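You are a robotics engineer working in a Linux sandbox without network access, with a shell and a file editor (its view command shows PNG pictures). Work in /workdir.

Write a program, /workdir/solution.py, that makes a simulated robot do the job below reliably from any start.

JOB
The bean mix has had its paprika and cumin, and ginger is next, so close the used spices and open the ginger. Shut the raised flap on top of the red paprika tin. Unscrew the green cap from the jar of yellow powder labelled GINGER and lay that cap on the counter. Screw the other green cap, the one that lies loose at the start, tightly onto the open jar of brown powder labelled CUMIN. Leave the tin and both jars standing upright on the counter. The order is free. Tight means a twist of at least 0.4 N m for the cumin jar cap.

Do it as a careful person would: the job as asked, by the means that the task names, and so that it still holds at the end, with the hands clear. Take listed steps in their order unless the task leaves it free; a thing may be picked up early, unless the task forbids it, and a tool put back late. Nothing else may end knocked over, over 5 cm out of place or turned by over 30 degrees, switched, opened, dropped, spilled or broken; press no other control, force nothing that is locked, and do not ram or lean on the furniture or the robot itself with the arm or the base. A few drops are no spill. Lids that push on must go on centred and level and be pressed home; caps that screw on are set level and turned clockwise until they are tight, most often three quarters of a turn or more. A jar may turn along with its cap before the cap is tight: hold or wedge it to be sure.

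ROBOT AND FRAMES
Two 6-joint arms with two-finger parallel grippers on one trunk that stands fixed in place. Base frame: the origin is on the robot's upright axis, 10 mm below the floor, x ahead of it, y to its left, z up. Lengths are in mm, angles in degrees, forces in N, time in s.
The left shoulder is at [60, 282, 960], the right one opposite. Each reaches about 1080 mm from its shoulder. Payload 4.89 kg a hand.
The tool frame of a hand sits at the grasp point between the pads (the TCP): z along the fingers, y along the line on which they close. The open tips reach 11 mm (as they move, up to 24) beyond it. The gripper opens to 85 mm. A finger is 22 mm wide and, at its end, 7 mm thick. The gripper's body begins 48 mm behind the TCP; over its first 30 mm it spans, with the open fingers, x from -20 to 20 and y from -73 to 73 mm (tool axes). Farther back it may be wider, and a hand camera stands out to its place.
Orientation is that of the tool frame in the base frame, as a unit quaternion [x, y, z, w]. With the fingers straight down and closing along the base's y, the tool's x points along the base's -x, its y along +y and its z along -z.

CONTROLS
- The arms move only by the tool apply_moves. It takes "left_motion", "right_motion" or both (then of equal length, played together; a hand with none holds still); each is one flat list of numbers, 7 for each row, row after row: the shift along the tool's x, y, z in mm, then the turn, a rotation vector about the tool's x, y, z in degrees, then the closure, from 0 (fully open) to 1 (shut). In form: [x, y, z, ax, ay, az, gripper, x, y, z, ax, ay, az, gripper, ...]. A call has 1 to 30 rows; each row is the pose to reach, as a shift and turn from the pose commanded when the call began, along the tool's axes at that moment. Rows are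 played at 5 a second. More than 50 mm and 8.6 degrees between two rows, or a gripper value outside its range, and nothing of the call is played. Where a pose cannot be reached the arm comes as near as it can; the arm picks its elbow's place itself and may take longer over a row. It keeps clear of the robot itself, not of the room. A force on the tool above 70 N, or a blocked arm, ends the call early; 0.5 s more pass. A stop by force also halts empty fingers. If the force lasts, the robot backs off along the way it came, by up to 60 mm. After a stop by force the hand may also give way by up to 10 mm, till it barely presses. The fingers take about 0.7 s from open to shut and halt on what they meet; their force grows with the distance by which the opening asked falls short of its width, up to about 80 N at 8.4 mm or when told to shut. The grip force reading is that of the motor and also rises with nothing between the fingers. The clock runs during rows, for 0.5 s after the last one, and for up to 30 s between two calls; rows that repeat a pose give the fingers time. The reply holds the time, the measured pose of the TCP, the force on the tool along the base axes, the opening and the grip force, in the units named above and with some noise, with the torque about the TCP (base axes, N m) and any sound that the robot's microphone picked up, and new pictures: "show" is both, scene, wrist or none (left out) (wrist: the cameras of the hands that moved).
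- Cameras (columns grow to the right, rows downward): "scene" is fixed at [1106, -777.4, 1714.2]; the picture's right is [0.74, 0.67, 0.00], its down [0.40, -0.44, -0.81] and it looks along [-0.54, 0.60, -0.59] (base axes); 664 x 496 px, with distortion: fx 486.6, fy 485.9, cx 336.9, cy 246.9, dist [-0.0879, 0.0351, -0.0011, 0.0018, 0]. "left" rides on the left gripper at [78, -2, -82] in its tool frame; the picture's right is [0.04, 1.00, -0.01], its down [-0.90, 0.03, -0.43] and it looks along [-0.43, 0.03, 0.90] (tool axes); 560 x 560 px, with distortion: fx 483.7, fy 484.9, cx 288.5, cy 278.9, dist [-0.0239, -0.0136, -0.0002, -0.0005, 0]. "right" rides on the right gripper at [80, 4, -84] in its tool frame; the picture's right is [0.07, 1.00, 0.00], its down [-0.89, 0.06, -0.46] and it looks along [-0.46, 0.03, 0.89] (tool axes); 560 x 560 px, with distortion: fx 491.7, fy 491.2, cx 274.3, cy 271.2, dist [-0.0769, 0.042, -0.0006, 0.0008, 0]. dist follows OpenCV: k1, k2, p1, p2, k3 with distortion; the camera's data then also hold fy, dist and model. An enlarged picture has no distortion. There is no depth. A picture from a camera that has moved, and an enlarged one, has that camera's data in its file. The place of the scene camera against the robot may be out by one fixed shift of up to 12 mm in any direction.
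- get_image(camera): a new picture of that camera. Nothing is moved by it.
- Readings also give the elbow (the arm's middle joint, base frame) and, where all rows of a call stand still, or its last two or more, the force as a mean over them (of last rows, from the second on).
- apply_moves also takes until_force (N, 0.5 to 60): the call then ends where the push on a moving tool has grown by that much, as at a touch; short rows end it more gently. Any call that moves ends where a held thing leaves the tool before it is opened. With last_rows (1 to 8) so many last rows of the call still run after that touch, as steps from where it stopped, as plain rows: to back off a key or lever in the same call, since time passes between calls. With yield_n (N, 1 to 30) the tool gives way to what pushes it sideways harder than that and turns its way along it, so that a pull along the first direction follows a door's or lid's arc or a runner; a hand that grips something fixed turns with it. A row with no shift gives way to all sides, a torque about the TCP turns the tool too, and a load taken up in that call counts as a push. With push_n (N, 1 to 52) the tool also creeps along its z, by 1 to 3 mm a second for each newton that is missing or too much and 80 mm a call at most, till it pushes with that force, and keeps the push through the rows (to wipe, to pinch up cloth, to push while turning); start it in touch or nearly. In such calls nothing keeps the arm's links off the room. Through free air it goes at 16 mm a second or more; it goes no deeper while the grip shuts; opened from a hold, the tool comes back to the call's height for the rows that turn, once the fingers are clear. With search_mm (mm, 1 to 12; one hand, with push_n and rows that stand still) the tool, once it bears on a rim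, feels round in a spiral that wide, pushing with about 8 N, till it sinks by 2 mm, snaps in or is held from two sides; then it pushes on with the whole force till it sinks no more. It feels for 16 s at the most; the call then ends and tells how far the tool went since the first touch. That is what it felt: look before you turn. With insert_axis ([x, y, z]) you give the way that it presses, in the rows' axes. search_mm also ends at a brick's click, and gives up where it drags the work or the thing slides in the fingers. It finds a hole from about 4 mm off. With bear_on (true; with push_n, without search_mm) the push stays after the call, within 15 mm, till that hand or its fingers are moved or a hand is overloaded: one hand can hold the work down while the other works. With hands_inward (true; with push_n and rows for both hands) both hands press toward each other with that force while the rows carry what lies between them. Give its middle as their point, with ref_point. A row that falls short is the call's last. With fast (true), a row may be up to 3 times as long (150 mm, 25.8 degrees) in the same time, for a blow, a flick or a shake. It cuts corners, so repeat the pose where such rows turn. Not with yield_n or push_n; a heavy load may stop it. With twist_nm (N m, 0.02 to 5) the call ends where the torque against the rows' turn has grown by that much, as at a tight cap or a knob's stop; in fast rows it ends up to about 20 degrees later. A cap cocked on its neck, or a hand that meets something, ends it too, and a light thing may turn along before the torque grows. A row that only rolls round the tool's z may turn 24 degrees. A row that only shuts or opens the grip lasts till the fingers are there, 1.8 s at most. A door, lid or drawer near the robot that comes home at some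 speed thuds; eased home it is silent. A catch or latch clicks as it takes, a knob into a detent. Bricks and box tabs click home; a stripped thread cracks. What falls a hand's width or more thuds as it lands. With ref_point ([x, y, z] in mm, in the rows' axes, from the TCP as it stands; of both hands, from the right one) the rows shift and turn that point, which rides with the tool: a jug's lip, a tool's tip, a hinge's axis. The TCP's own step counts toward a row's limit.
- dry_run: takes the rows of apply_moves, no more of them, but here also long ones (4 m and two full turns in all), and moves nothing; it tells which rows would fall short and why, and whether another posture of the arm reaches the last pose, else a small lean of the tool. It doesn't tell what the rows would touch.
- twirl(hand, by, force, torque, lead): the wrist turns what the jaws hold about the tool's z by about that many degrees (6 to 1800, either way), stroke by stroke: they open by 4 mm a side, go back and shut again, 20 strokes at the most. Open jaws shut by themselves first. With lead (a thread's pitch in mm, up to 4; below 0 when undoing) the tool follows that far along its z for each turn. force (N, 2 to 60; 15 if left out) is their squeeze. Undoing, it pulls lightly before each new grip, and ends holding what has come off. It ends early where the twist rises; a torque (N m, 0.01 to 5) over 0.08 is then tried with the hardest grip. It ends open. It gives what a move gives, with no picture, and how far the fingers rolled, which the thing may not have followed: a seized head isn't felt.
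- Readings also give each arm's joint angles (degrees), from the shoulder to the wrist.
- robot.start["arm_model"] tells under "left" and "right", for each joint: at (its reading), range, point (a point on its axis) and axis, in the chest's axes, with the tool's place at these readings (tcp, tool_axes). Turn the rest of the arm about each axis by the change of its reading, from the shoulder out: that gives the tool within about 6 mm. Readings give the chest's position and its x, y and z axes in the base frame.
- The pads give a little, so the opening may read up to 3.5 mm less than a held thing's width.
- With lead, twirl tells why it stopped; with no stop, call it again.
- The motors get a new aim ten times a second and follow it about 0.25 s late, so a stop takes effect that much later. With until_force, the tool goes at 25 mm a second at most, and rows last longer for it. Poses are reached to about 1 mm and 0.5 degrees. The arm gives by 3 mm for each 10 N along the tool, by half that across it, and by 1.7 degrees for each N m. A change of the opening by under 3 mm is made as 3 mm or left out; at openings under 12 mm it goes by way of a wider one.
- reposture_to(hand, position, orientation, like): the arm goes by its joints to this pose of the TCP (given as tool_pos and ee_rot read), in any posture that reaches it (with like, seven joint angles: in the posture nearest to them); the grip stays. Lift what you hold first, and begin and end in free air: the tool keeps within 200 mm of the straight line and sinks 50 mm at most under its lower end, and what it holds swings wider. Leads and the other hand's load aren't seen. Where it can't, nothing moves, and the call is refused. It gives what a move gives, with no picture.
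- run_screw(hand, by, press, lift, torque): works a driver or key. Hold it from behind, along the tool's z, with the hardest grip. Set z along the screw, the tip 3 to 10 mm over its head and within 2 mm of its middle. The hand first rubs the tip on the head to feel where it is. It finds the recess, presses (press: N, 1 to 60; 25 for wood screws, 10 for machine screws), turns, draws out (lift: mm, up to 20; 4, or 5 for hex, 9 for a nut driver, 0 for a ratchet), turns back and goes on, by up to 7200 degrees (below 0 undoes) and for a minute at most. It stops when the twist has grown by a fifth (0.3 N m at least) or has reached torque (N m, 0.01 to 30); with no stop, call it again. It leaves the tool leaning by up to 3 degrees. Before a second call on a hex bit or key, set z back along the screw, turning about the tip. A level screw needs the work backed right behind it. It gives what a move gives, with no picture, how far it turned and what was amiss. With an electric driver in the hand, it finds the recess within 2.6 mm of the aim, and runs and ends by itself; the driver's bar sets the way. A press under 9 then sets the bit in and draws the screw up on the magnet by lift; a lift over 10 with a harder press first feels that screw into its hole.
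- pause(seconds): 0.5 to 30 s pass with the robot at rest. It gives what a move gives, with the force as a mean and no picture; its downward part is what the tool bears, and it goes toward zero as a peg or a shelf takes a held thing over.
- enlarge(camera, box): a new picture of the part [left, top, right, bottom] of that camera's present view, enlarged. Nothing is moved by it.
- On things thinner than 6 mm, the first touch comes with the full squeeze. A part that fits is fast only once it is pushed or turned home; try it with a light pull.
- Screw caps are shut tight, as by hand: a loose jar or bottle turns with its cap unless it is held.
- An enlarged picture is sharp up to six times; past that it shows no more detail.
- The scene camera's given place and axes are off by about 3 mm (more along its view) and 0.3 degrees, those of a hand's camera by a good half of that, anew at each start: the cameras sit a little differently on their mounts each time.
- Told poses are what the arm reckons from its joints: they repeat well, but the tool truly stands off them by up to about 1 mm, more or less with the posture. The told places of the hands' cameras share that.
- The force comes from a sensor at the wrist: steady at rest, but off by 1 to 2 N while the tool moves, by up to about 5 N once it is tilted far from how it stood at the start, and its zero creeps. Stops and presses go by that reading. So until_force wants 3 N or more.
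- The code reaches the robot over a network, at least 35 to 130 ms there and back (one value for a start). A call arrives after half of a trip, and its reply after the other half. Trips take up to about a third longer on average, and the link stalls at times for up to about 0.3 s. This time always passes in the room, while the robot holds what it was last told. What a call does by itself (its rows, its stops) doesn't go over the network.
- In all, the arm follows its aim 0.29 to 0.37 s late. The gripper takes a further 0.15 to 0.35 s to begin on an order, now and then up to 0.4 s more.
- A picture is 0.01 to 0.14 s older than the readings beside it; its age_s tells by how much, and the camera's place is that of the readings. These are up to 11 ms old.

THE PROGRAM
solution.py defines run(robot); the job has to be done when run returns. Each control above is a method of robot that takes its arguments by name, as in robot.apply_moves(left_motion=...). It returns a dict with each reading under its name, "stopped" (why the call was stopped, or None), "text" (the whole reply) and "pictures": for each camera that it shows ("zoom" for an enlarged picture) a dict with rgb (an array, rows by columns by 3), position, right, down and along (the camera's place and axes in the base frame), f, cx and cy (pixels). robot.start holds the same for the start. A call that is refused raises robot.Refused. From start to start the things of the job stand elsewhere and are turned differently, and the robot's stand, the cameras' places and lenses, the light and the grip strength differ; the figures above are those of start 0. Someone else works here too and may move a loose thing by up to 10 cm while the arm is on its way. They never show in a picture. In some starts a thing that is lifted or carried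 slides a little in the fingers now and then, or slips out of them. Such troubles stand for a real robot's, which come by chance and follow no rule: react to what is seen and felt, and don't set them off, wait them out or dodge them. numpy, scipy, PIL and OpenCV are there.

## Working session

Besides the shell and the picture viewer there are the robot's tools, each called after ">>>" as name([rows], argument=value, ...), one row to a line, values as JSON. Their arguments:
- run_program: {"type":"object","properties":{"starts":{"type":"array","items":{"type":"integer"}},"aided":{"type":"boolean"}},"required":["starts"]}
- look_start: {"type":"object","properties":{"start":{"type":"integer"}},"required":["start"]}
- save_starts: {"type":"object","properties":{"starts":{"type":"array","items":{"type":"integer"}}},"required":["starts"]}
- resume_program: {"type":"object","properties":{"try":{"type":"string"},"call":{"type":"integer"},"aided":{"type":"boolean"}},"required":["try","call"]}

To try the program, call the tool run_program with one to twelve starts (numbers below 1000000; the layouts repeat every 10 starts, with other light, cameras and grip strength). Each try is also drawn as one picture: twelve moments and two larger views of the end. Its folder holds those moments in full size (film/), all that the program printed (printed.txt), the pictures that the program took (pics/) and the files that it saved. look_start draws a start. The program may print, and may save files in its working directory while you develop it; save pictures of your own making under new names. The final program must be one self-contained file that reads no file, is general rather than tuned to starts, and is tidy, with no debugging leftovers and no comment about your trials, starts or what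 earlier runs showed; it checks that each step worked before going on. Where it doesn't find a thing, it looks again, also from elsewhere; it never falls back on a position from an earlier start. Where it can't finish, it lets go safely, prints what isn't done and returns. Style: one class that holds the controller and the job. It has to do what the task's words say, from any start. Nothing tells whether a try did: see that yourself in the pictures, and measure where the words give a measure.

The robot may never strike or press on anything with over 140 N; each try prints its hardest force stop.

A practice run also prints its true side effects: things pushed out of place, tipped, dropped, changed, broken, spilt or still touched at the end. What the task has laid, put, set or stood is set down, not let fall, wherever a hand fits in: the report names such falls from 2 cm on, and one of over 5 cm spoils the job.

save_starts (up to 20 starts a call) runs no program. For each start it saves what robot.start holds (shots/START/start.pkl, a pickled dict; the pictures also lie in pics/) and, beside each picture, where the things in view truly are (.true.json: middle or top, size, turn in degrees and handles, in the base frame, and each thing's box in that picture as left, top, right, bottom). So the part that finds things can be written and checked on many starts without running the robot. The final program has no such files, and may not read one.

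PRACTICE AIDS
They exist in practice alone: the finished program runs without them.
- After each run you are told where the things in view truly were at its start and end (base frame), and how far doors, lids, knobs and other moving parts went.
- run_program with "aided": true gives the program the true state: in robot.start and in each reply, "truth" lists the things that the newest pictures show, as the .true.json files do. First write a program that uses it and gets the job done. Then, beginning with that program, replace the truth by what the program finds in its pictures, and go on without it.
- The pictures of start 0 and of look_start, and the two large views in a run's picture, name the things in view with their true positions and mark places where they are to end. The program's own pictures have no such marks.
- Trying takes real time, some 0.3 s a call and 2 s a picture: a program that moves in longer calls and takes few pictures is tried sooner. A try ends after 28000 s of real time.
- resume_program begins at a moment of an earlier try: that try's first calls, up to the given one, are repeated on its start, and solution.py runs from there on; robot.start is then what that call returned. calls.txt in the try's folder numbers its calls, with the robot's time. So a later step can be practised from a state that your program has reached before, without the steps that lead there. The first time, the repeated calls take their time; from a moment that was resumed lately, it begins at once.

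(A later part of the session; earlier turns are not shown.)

>>> run_program(starts=[34,35,36,38,39,40,42,43,41,44,47,48])

```text
start 34: the program ran to its end; ended at 469 s after 262 calls; force stops 0; side effects: none; picture: runs/011_start34/film.png
truly, at the start (base frame, mm): paprika tin sift flap middle [857.0, -271.0, 1010.0], turned to 102.5 degrees (shut 0.0, open 105.0); ginger jar middle [897.0, -87.0, 960.0], turned -91.0 degrees; cumin jar middle [807.0, 99.0, 960.0], turned 4.0 degrees; paprika tin pour flap middle [861.0, -290.0, 996.0], turned to -0.0 degrees (shut 0.0, open 105.0); paprika tin middle [857.0, -271.0, 952.0], turned -78.0 degrees; tumbler middle [874.0, 320.0, 955.0], turned 106.0 degrees
truly, at the end (base frame, mm): paprika tin sift flap middle [853.0, -252.0, 996.0], turned to -0.0 degrees (shut 0.0, open 105.0); ginger jar middle [818.0, -88.0, 960.0], turned -90.0 degrees; cumin jar middle [808.0, 58.0, 960.0], turned 1.0 degrees
truly, parts that move: paprika tin sift flap turns from 0 (shut) to 105 (open) degrees: 102.5 at the start, -0 to 104.5 on the way, -0 at the end; paprika tin pour flap turns from 0 (shut) to 105 (open) degrees: -0 at the start, -0 to -0 on the way, -0 at the end; garlic grinder collar turns from 0 (shut) to 360 (open) degrees: 0 at the start, 0 to 0 on the way, 0 at the end; black pepper grinder collar turns from 0 (shut) to 360 (open) degrees: 0 at the start, 0 to 0 on the way, 0 at the end; top drawer slides from 0 (shut) to 475 (open) mm: 0 at the start, 0 to 0 on the way, 0 at the end; second drawer slides from 0 (shut) to 475 (open) mm: 0 at the start, 0 to 0 on the way, 0 at the end; pantry cupboard drawer slides from 0 (shut) to 475 (open) mm: 0 at the start, 0 to 0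 on the way, 0 at the end; third drawer slides from 0 (shut) to 475 (open) mm: 0 at the start, 0 to 0 on the way, 0 at the end
All done.

start 35: the program did not end by itself; ended at 38 s after 33 calls; force stops 0; side effects: none; picture: runs/011_start35/film.png
truly, at the start (base frame, mm): paprika tin sift flap middle [920.0, -138.0, 1002.0], turned to 70.0 degrees (shut 0.0, open 105.0); ginger jar middle [960.0, 11.0, 951.0], turned 11.0 degrees; cumin jar middle [939.0, 92.0, 951.0], turned 49.0 degrees; paprika tin pour flap middle [939.0, -157.0, 988.0], turned to -0.0 degrees (shut 0.0, open 105.0); paprika tin middle [926.0, -144.0, 944.0], turned -46.0 degrees; cumin jar cap middle [828.0, 273.0, 909.0], turned -84.0 degrees
truly, at the end (base frame, mm): paprika tin sift flap middle [920.0, -138.0, 1002.0], turned to 70.0 degrees (shut 0.0, open 105.0); ginger jar middle [960.0, 11.0, 951.0], turned 11.0 degrees; cumin jar middle [939.0, 92.0, 951.0], turned 49.0 degrees
truly, parts that move: paprika tin sift flap turns from 0 (shut) to 105 (open) degrees: 70 at the start, 70 to 70 on the way, 70 at the end; paprika tin pour flap turns from 0 (shut) to 105 (open) degrees: -0 at the start, -0 to -0 on the way, -0 at the end; garlic grinder collar turns from 0 (shut) to 360 (open) degrees: -0 at the start, -0 to -0 on the way, -0 at the end

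start 36: the program did not end by itself; ended at 146 s after 89 calls; force stops 0; side effects: none; picture: runs/011_start36/film.png
truly, at the start (base frame, mm): paprika tin sift flap middle [924.0, -123.0, 994.0], turned to 96.3 degrees (shut 0.0, open 105.0); ginger jar middle [796.0, -29.0, 943.0], turned 79.0 degrees; cumin jar middle [914.0, 119.0, 943.0], turned -148.0 degrees; ginger jar cap middle [796.0, -29.0, 989.0], turned 79.0 degrees; cumin jar cap middle [845.0, 298.0, 901.0], turned -86.0 degrees
truly, at the end (base frame, mm): paprika tin sift flap middle [927.0, -108.0, 979.0], turned to -0.0 degrees (shut 0.0, open 105.0); ginger jar middle [796.0, -29.0, 943.0], turned 79.0 degrees; cumin jar middle [914.0, 119.0, 943.0], turned -148.0 degrees
truly, parts that move: paprika tin sift flap turns from 0 (shut) to 105 (open) degrees: 96.3 at the start, -0 to 96.3 on the way, -0 at the end; paprika tin pour flap turns from 0 (shut) to 105 (open) degrees: -0 at the start, -0 to -0 on the way, -0 at the end; garlic grinder collar turns from 0 (shut) to 360 (open) degrees: -0 at the start, -0 to -0 on the way, -0 at the end; top drawer slides from 0 (shut) to 475 (open) mm: 0 at the start, 0 to 0 on the way, 0 at the end; black pepper grinder collar turns from 0 (shut) to 360 (open) degrees: 0 at the start, 0 to 0 on the way, 0 at the end; second drawer slides from 0 (shut) to 475 (open) mm: 0 at the start, 0 to 0 on the way, 0 at the end

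start 38: the program did not end by itself; ended at 144 s after 88 calls; force stops 0; side effects: none; picture: runs/011_start38/film.png
truly, at the start (base frame, mm): paprika tin sift flap middle [919.0, -235.0, 998.0], turned to 99.4 degrees (shut 0.0, open 105.0); ginger jar middle [843.0, -143.0, 947.0], turned -40.0 degrees; cumin jar middle [805.0, 111.0, 947.0], turned -154.0 degrees; lid middle [821.0, -427.0, 1178.0], turned -80.0 degrees; ginger jar cap middle [843.0, -143.0, 993.0], turned -40.0 degrees; olive oil bottle middle [821.0, -427.0, 1040.0], turned -80.0 degrees
truly, at the end (base frame, mm): paprika tin sift flap middle [911.0, -223.0, 983.0], turned to -0.0 degrees (shut 0.0, open 105.0); ginger jar middle [843.0, -143.0, 947.0], turned -40.0 degrees; cumin jar middle [805.0, 111.0, 947.0], turned -154.0 degrees; lid middle [821.0, -427.0, 1178.0], turned -80.0 degrees; olive oil bottle middle [821.0, -427.0, 1040.0], turned -80.0 degrees
truly, parts that move: paprika tin sift flap turns from 0 (shut) to 105 (open) degrees: 99.4 at the start, -0 to 99.4 on the way, -0 at the end; paprika tin pour flap turns from 0 (shut) to 105 (open) degrees: -0 at the start, -0 to -0 on the way, -0 at the end; garlic grinder collar turns from 0 (shut) to 360 (open) degrees: -0 at the start, -0 to -0 on the way, -0 at the end; top drawer slides from 0 (shut) to 475 (open) mm: 0 at the start, 0 to 0 on the way, 0 at the end; second drawer slides from 0 (shut) to 475 (open) mm: 0 at the start, 0 to 0 on the way, 0 at the end

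start 39: the program did not end by itself; ended at 98 s after 52 calls; force stops 0; side effects: none; picture: runs/011_start39/film.png
truly, at the start (base frame, mm): paprika tin sift flap middle [857.0, -269.0, 1002.0], turned to 72.3 degrees (shut 0.0, open 105.0); ginger jar middle [821.0, -165.0, 952.0], turned 124.0 degrees; cumin jar middle [899.0, -78.0, 952.0], turned 36.0 degrees; ginger jar cap middle [821.0, -165.0, 998.0], turned 124.0 degrees; paprika tin pour flap middle [875.0, -289.0, 988.0], turned to -0.0 degrees (shut 0.0, open 105.0); paprika tin middle [862.0, -275.0, 944.0], turned -48.0 degrees
truly, at the end (base frame, mm): paprika tin sift flap middle [848.0, -262.0, 988.0], turned to -0.0 degrees (shut 0.0, open 105.0); ginger jar middle [821.0, -165.0, 952.0], turned 124.0 degrees; cumin jar middle [899.0, -78.0, 952.0], turned 36.0 degrees
truly, parts that move: paprika tin sift flap turns from 0 (shut) to 105 (open) degrees: 72.3 at the start, -0 to 72.3 on the way, -0 at the end; paprika tin pour flap turns from 0 (shut) to 105 (open) degrees: -0 at the start, -0 to -0 on the way, -0 at the end; garlic grinder collar turns from 0 (shut) to 360 (open) degrees: -0 at the start, -0 to -0 on the way, -0 at the end; top drawer slides from 0 (shut) to 475 (open) mm: 0 at the start, 0 to 0 on the way, 0 at the end; second drawer slides from 0 (shut) to 475 (open) mm: 0 at the start, 0 to 0 on the way, 0 at the end

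start 40: the program did not end by itself; ended at 135 s after 87 calls; force stops 0; side effects: none; picture: runs/011_start40/film.png
truly, at the start (base frame, mm): paprika tin sift flap middle [861.0, -205.0, 1010.0], turned to 101.7 degrees (shut 0.0, open 105.0); ginger jar middle [749.0, 74.0, 960.0], turned -167.0 degrees; cumin jar middle [902.0, 216.0, 960.0], turned 154.0 degrees; ginger jar cap middle [749.0, 74.0, 1006.0], turned -167.0 degrees; cumin jar cap middle [802.0, 234.0, 917.0], turned -89.0 degrees; paprika tin pour flap middle [848.0, -220.0, 996.0], turned to -0.0 degrees (shut 0.0, open 105.0); paprika tin middle [860.0, -206.0, 952.0], turned -130.0 degrees
truly, at the end (base frame, mm): paprika tin sift flap middle [871.0, -193.0, 996.0], turned to -0.0 degrees (shut 0.0, open 105.0); ginger jar middle [749.0, 74.0, 960.0], turned -167.0 degrees; cumin jar middle [902.0, 216.0, 960.0], turned 154.0 degrees
truly, parts that move: paprika tin sift flap turns from 0 (shut) to 105 (open) degrees: 101.7 at the start, -0 to 103.3 on the way, -0 at the end; paprika tin pour flap turns from 0 (shut) to 105 (open) degrees: -0 at the start, -0 to -0 on the way, -0 at the end; garlic grinder collar turns from 0 (shut) to 360 (open) degrees: -0 at the start, -0 to -0 on the way, -0 at the end; top drawer slides from 0 (shut) to 475 (open) mm: 0 at the start, 0 to 0 on the way, 0 at the end; second drawer slides from 0 (shut) to 475 (open) mm: 0 at the start, 0 to 0 on the way, 0 at the end

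start 42: the program ran to its end; ended at 468 s after 260 calls; force stops 0; side effects: none; picture: runs/011_start42/film.png
truly, at the start (base frame, mm): paprika tin sift flap middle [840.0, -279.0, 1004.0], turned to 83.8 degrees (shut 0.0, open 105.0); ginger jar middle [727.0, -75.0, 953.0], turned -94.0 degrees; cumin jar middle [869.0, -30.0, 953.0], turned 59.0 degrees; paprika tin pour flap middle [859.0, -294.0, 990.0], turned to -0.0 degrees (shut 0.0, open 105.0); paprika tin middle [844.0, -282.0, 945.0], turned -39.0 degrees; ginger jar cap middle [727.0, -75.0, 999.0], turned -94.0 degrees; tumbler middle [911.0, -468.0, 949.0], turned -68.0 degrees
truly, at the end (base frame, mm): paprika tin sift flap middle [828.0, -270.0, 990.0], turned to -0.0 degrees (shut 0.0, open 105.0); ginger jar middle [727.0, -75.0, 953.0], turned -94.0 degrees; cumin jar middle [777.0, 49.0, 953.0], turned 93.0 degrees
truly, parts that move: paprika tin sift flap turns from 0 (shut) to 105 (open) degrees: 83.8 at the start, -0 to 83.8 on the way, -0 at the end; paprika tin pour flap turns from 0 (shut) to 105 (open) degrees: -0 at the start, -0 to -0 on the way, -0 at the end; garlic grinder collar turns from 0 (shut) to 360 (open) degrees: -0 at the start, -0 to -0 on the way, -0 at the end; top drawer slides from 0 (shut) to 475 (open) mm: 0 at the start, 0 to 0 on the way, 0 at the end; second drawer slides from 0 (shut) to 475 (open) mm: 0 at the start, 0 to 0 on the way, 0 at the end; pantry cupboard drawer slides from 0 (shut) to 475 (open) mm: 0 at the start, 0 to 0 on the way, 0 at the end
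All done.

start 43: the program did not end by itself; ended at 35 s after 33 calls; force stops 0; side effects: none; picture: runs/011_start43/film.png
truly, at the start (base frame, mm): paprika tin sift flap middle [881.0, -290.0, 996.0], turned to 98.6 degrees (shut 0.0, open 105.0); ginger jar middle [867.0, -121.0, 945.0], turned -48.0 degrees; cumin jar middle [781.0, -52.0, 945.0], turned 74.0 degrees; paprika tin pour flap middle [870.0, -307.0, 981.0], turned to -0.0 degrees (shut 0.0, open 105.0); ginger jar cap middle [867.0, -121.0, 991.0], turned -48.0 degrees
truly, at the end (base frame, mm): paprika tin sift flap middle [881.0, -290.0, 996.0], turned to 98.6 degrees (shut 0.0, open 105.0); ginger jar middle [867.0, -121.0, 945.0], turned -48.0 degrees; cumin jar middle [781.0, -52.0, 945.0], turned 74.0 degrees
truly, parts that move: paprika tin sift flap turns from 0 (shut) to 105 (open) degrees: 98.6 at the start, 98.6 to 98.6 on the way, 98.6 at the end; paprika tin pour flap turns from 0 (shut) to 105 (open) degrees: -0 at the start, -0 to -0 on the way, -0 at the end; garlic grinder collar turns from 0 (shut) to 360 (open) degrees: 0 at the start, 0 to 0 on the way, 0 at the end; black pepper grinder collar turns from 0 (shut) to 360 (open) degrees: -0 at the start, -0 to -0 on the way, -0 at the end

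start 41: the program ran to its end; ended at 465 s after 254 calls; force stops 0; side effects: none; picture: runs/011_start41/film.png
truly, at the start (base frame, mm): paprika tin sift flap middle [857.0, -268.0, 996.0], turned to 91.6 degrees (shut 0.0, open 105.0); ginger jar middle [852.0, -110.0, 945.0], turned 2.0 degrees; cumin jar middle [809.0, 21.0, 945.0], turned -175.0 degrees; paprika tin pour flap middle [875.0, -281.0, 981.0], turned to -0.0 degrees (shut 0.0, open 105.0); ginger jar cap middle [852.0, -110.0, 991.0], turned 2.0 degrees; paprika tin middle [860.0, -270.0, 937.0], turned -36.0 degrees
truly, at the end (base frame, mm): paprika tin sift flap middle [845.0, -259.0, 981.0], turned to -0.0 degrees (shut 0.0, open 105.0); ginger jar middle [852.0, -111.0, 945.0], turned 1.0 degrees; cumin jar middle [810.0, 18.0, 945.0], turned -176.0 degrees
truly, parts that move: paprika tin sift flap turns from 0 (shut) to 105 (open) degrees: 91.6 at the start, -0 to 96.3 on the way, -0 at the end; paprika tin pour flap turns from 0 (shut) to 105 (open) degrees: -0 at the start, -0 to -0 on the way, -0 at the end; garlic grinder collar turns from 0 (shut) to 360 (open) degrees: -0 at the start, -0 to -0 on the way, -0 at the end; top drawer slides from 0 (shut) to 475 (open) mm: 0 at the start, 0 to 0 on the way, 0 at the end; second drawer slides from 0 (shut) to 475 (open) mm: 0 at the start, 0 to 0 on the way, 0 at the end; pantry cupboard drawer slides from 0 (shut) to 475 (open) mm: 0 at the start, 0 to 0 on the way, 0 at the end
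All done.

start 44: the program did not end by itself; ended at 133 s after 86 calls; force stops 0; side effects: none; picture: runs/011_start44/film.png
truly, at the start (base frame, mm): paprika tin sift flap middle [857.0, -271.0, 1010.0], turned to 102.5 degrees (shut 0.0, open 105.0); ginger jar middle [897.0, -87.0, 960.0], turned -91.0 degrees; cumin jar middle [807.0, 99.0, 960.0], turned 4.0 degrees; paprika tin pour flap middle [861.0, -290.0, 996.0], turned to -0.0 degrees (shut 0.0, open 105.0); paprika tin middle [857.0, -271.0, 952.0], turned -78.0 degrees
truly, at the end (base frame, mm): paprika tin sift flap middle [853.0, -255.0, 996.0], turned to -0.0 degrees (shut 0.0, open 105.0); ginger jar middle [897.0, -87.0, 960.0], turned -91.0 degrees
truly, parts that move: paprika tin sift flap turns from 0 (shut) to 105 (open) degrees: 102.5 at the start, -0 to 104.3 on the way, -0 at the end; paprika tin pour flap turns from 0 (shut) to 105 (open) degrees: -0 at the start, -0 to -0 on the way, -0 at the end; garlic grinder collar turns from 0 (shut) to 360 (open) degrees: 0 at the start, 0 to 0 on the way, 0 at the end; black pepper grinder collar turns from 0 (shut) to 360 (open) degrees: 0 at the start, 0 to 0 on the way, 0 at the end; top drawer slides from 0 (shut) to 475 (open) mm: 0 at the start, 0 to 0 on the way, 0 at the end; second drawer slides from 0 (shut) to 475 (open) mm: 0 at the start, 0 to 0 on the way, 0 at the end

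start 47: the program ran to its end; ended at 568 s after 308 calls; force stops 0; side effects: none; picture: runs/011_start47/film.png
truly, at the start (base frame, mm): paprika tin sift flap middle [926.0, -240.0, 998.0], turned to 78.2 degrees (shut 0.0, open 105.0); ginger jar middle [865.0, -110.0, 948.0], turned 31.0 degrees; cumin jar middle [954.0, 136.0, 948.0], turned -7.0 degrees; paprika tin pour flap middle [946.0, -255.0, 984.0], turned to -0.0 degrees (shut 0.0, open 105.0); ginger jar cap middle [865.0, -110.0, 994.0], turned 31.0 degrees; paprika tin middle [931.0, -244.0, 940.0], turned -37.0 degrees
truly, at the end (base frame, mm): paprika tin sift flap middle [916.0, -233.0, 984.0], turned to -0.0 degrees (shut 0.0, open 105.0); ginger jar middle [836.0, -120.0, 948.0], turned 32.0 degrees; cumin jar middle [825.0, 275.0, 948.0], turned 6.0 degrees; cumin jar cap middle [825.0, 275.0, 994.0], turned 9.0 degrees
truly, parts that move: paprika tin sift flap turns from 0 (shut) to 105 (open) degrees: 78.2 at the start, -0 to 79.9 on the way, -0 at the end; paprika tin pour flap turns from 0 (shut) to 105 (open) degrees: -0 at the start, -0 to -0 on the way, -0 at the end; garlic grinder collar turns from 0 (shut) to 360 (open) degrees: -0 at the start, -0 to -0 on the way, -0 at the end; top drawer slides from 0 (shut) to 475 (open) mm: 0 at the start, 0 to 0 on the way, 0 at the end; pantry cupboard drawer slides from 0 (shut) to 475 (open) mm: 0 at the start, 0 to 0 on the way, 0 at the end; second drawer slides from 0 (shut) to 475 (open) mm: 0 at the start, 0 to 0 on the way, 0 at the end
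All done.

start 48: the program ran to its end; ended at 462 s after 253 calls; force stops 0; side effects: none; picture: runs/011_start48/film.png
truly, at the start (base frame, mm): paprika tin sift flap middle [919.0, -235.0, 998.0], turned to 99.4 degrees (shut 0.0, open 105.0); ginger jar middle [843.0, -143.0, 947.0], turned -40.0 degrees; cumin jar middle [805.0, 111.0, 947.0], turned -154.0 degrees; cumin jar cap middle [876.0, 185.0, 904.0], turned -91.0 degrees
truly, at the end (base frame, mm): paprika tin sift flap middle [912.0, -223.0, 983.0], turned to -0.0 degrees (shut 0.0, open 105.0); ginger jar middle [844.0, -142.0, 947.0], turned -38.0 degrees; cumin jar middle [806.0, 110.0, 947.0], turned -155.0 degrees; lid middle [821.0, -427.0, 1178.0], turned -80.0 degrees; olive oil bottle middle [821.0, -427.0, 1040.0], turned -80.0 degrees
truly, parts that move: paprika tin sift flap turns from 0 (shut) to 105 (open) degrees: 99.4 at the start, -0 to 99.9 on the way, -0 at the end; paprika tin pour flap turns from 0 (shut) to 105 (open) degrees: -0 at the start, -0 to -0 on the way, -0 at the end; garlic grinder collar turns from 0 (shut) to 360 (open) degrees: 0 at the start, 0 to 0 on the way, 0 at the end; top drawer slides from 0 (shut) to 475 (open) mm: 0 at the start, 0 to 0 on the way, 0 at the end; second drawer slides from 0 (shut) to 475 (open) mm: 0 at the start, 0 to 0 on the way, 0 at the end; pantry cupboard drawer slides from 0 (shut) to 475 (open) mm: 0 at the start, 0 to 0 on the way, 0 at the end
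All done.
```

```bash
cd /workdir; for s in 35 36 38 39 40 43 44; do echo == $s; ls -la --time-style=full-iso runs/011_start$s | tail -n +4 | awk '{print $5,$7,$9}' | tr '\n' ';'; echo; cat runs/011_start$s/printed.txt | tail -5; tail -2 runs/011_start$s/calls.txt; tail -1 runs/011_start$s/log.txt | cut -c1-200; done; free -m; nproc; cat /sys/fs/cgroup/memory.max /sys/fs/cgroup/memory.peak /sys/fs/cgroup/memory.events 2>/dev/null; dmesg 2>/dev/null | tail
```

```text
== 35
668 00:00:00.000000000 calls.txt;4096 12:15:03.547693230 film;1008739 00:00:00.000000000 film.png;0 12:14:07.487690866 log.txt;4096 12:14:49.897159815 pics;0 12:14:06.777677533 printed.txt;66332 12:14:06.469143863 solution.py;
32 35.8 s apply_moves
33 37.5 s apply_moves
== 36
1894 00:00:00.000000000 calls.txt;4096 12:19:13.999703794 film;1216269 00:00:00.000000000 film.png;3308 12:18:03.243700810 log.txt;232087 12:16:49.551331968 map033.pkl;4096 12:18:42.459880907 pics;0 12:15:36.658796931 printed.txt;66332 12:15:36.354143503 solution.py;
88 145.5 s apply_moves
89 146.4 s apply_moves
 56  109.5 withdraw/jaws l [483.6, 401.0, 1260.5] F [0.0, 0.6, 0.1] Tz -0.03 w 85.2 q6 -27.8 
== 38
1867 00:00:00.000000000 calls.txt;4096 12:17:05.071698356 film;1252579 00:00:00.000000000 film.png;3887 12:15:59.008536227 log.txt;232087 12:14:39.440400576 map032.pkl;4096 12:16:41.205783379 pics;0 12:13:41.898540138 printed.txt;66332 12:13:41.559689772 solution.py;
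87 142.5 s apply_moves
88 143.5 s apply_moves
 55  104.8 withdraw/jaws r [483.0, -401.7, 1260.9] F [0.0, -0.3, -0.4] Tz 0.02 w 84.8 q6 -28.1 head pan, tilt: [9.0, 40.4]
== 39
1079 00:00:00.000000000 calls.txt;4096 12:15:51.547695255 film;631920 00:00:00.000000000 film.png;2927 12:15:26.891694215 log.txt;232087 12:14:24.851649601 map032.pkl;4096 12:15:08.209104423 pics;0 12:13:15.166644618 printed.txt;66332 12:13:14.862869481 solution.py;
51 93.4 s apply_moves
52 97.7 s apply_moves
 51   93.4 withdraw/back_off/glide r [849.5, -265.2, 1060.7] F [0.5, -0.5, -0.1] Tz 0.01 w 0.0 q6 -41.4 
== 40
1845 00:00:00.000000000 calls.txt;4096 12:16:01.035695655 film;1243431 00:00:00.000000000 film.png;3199 12:14:45.259692459 log.txt;232087 12:13:37.864369033 map033.pkl;4096 12:15:28.899694300 pics;0 12:12:36.726337204 printed.txt;66332 12:12:36.429523871 solution.py;
86 128.1 s get_image
87 135.0 s apply_moves
 55  100.0 withdraw/jaws l [483.3, 401.3, 1260.5] F [0.6, -1.1, 0.4] Tz 0.04 w 85.3 q6 -28.2 
== 43
665 00:00:00.000000000 calls.txt;4096 12:16:16.791696320 film;1066863 00:00:00.000000000 film.png;0 12:15:13.787693662 log.txt;4096 12:15:58.166193835 pics;0 12:15:13.278270968 printed.txt;66332 12:15:12.971716589 solution.py;
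32 33.8 s apply_moves
33 34.7 s apply_moves
== 44
1818 00:00:00.000000000 calls.txt;4096 12:16:43.443697444 film;1293083 00:00:00.000000000 film.png;3094 12:15:31.246952390 log.txt;232087 12:14:22.480916275 map033.pkl;4096 12:16:12.911755981 pics;0 12:13:12.679935440 printed.txt;66332 12:13:12.382530077 solution.py;
85 126.9 s get_image
86 132.6 s apply_moves
 54   97.3 withdraw/jaws l [483.4, 401.4, 1260.5] F [-0.4, -0.7, -0.1] Tz 0.04 w 85.1 q6 -27.9 
               total        used        free      shared  buff/cache   available
Mem:            3983         341        3519          13         343        3642
Swap:              0           0           0
2
```

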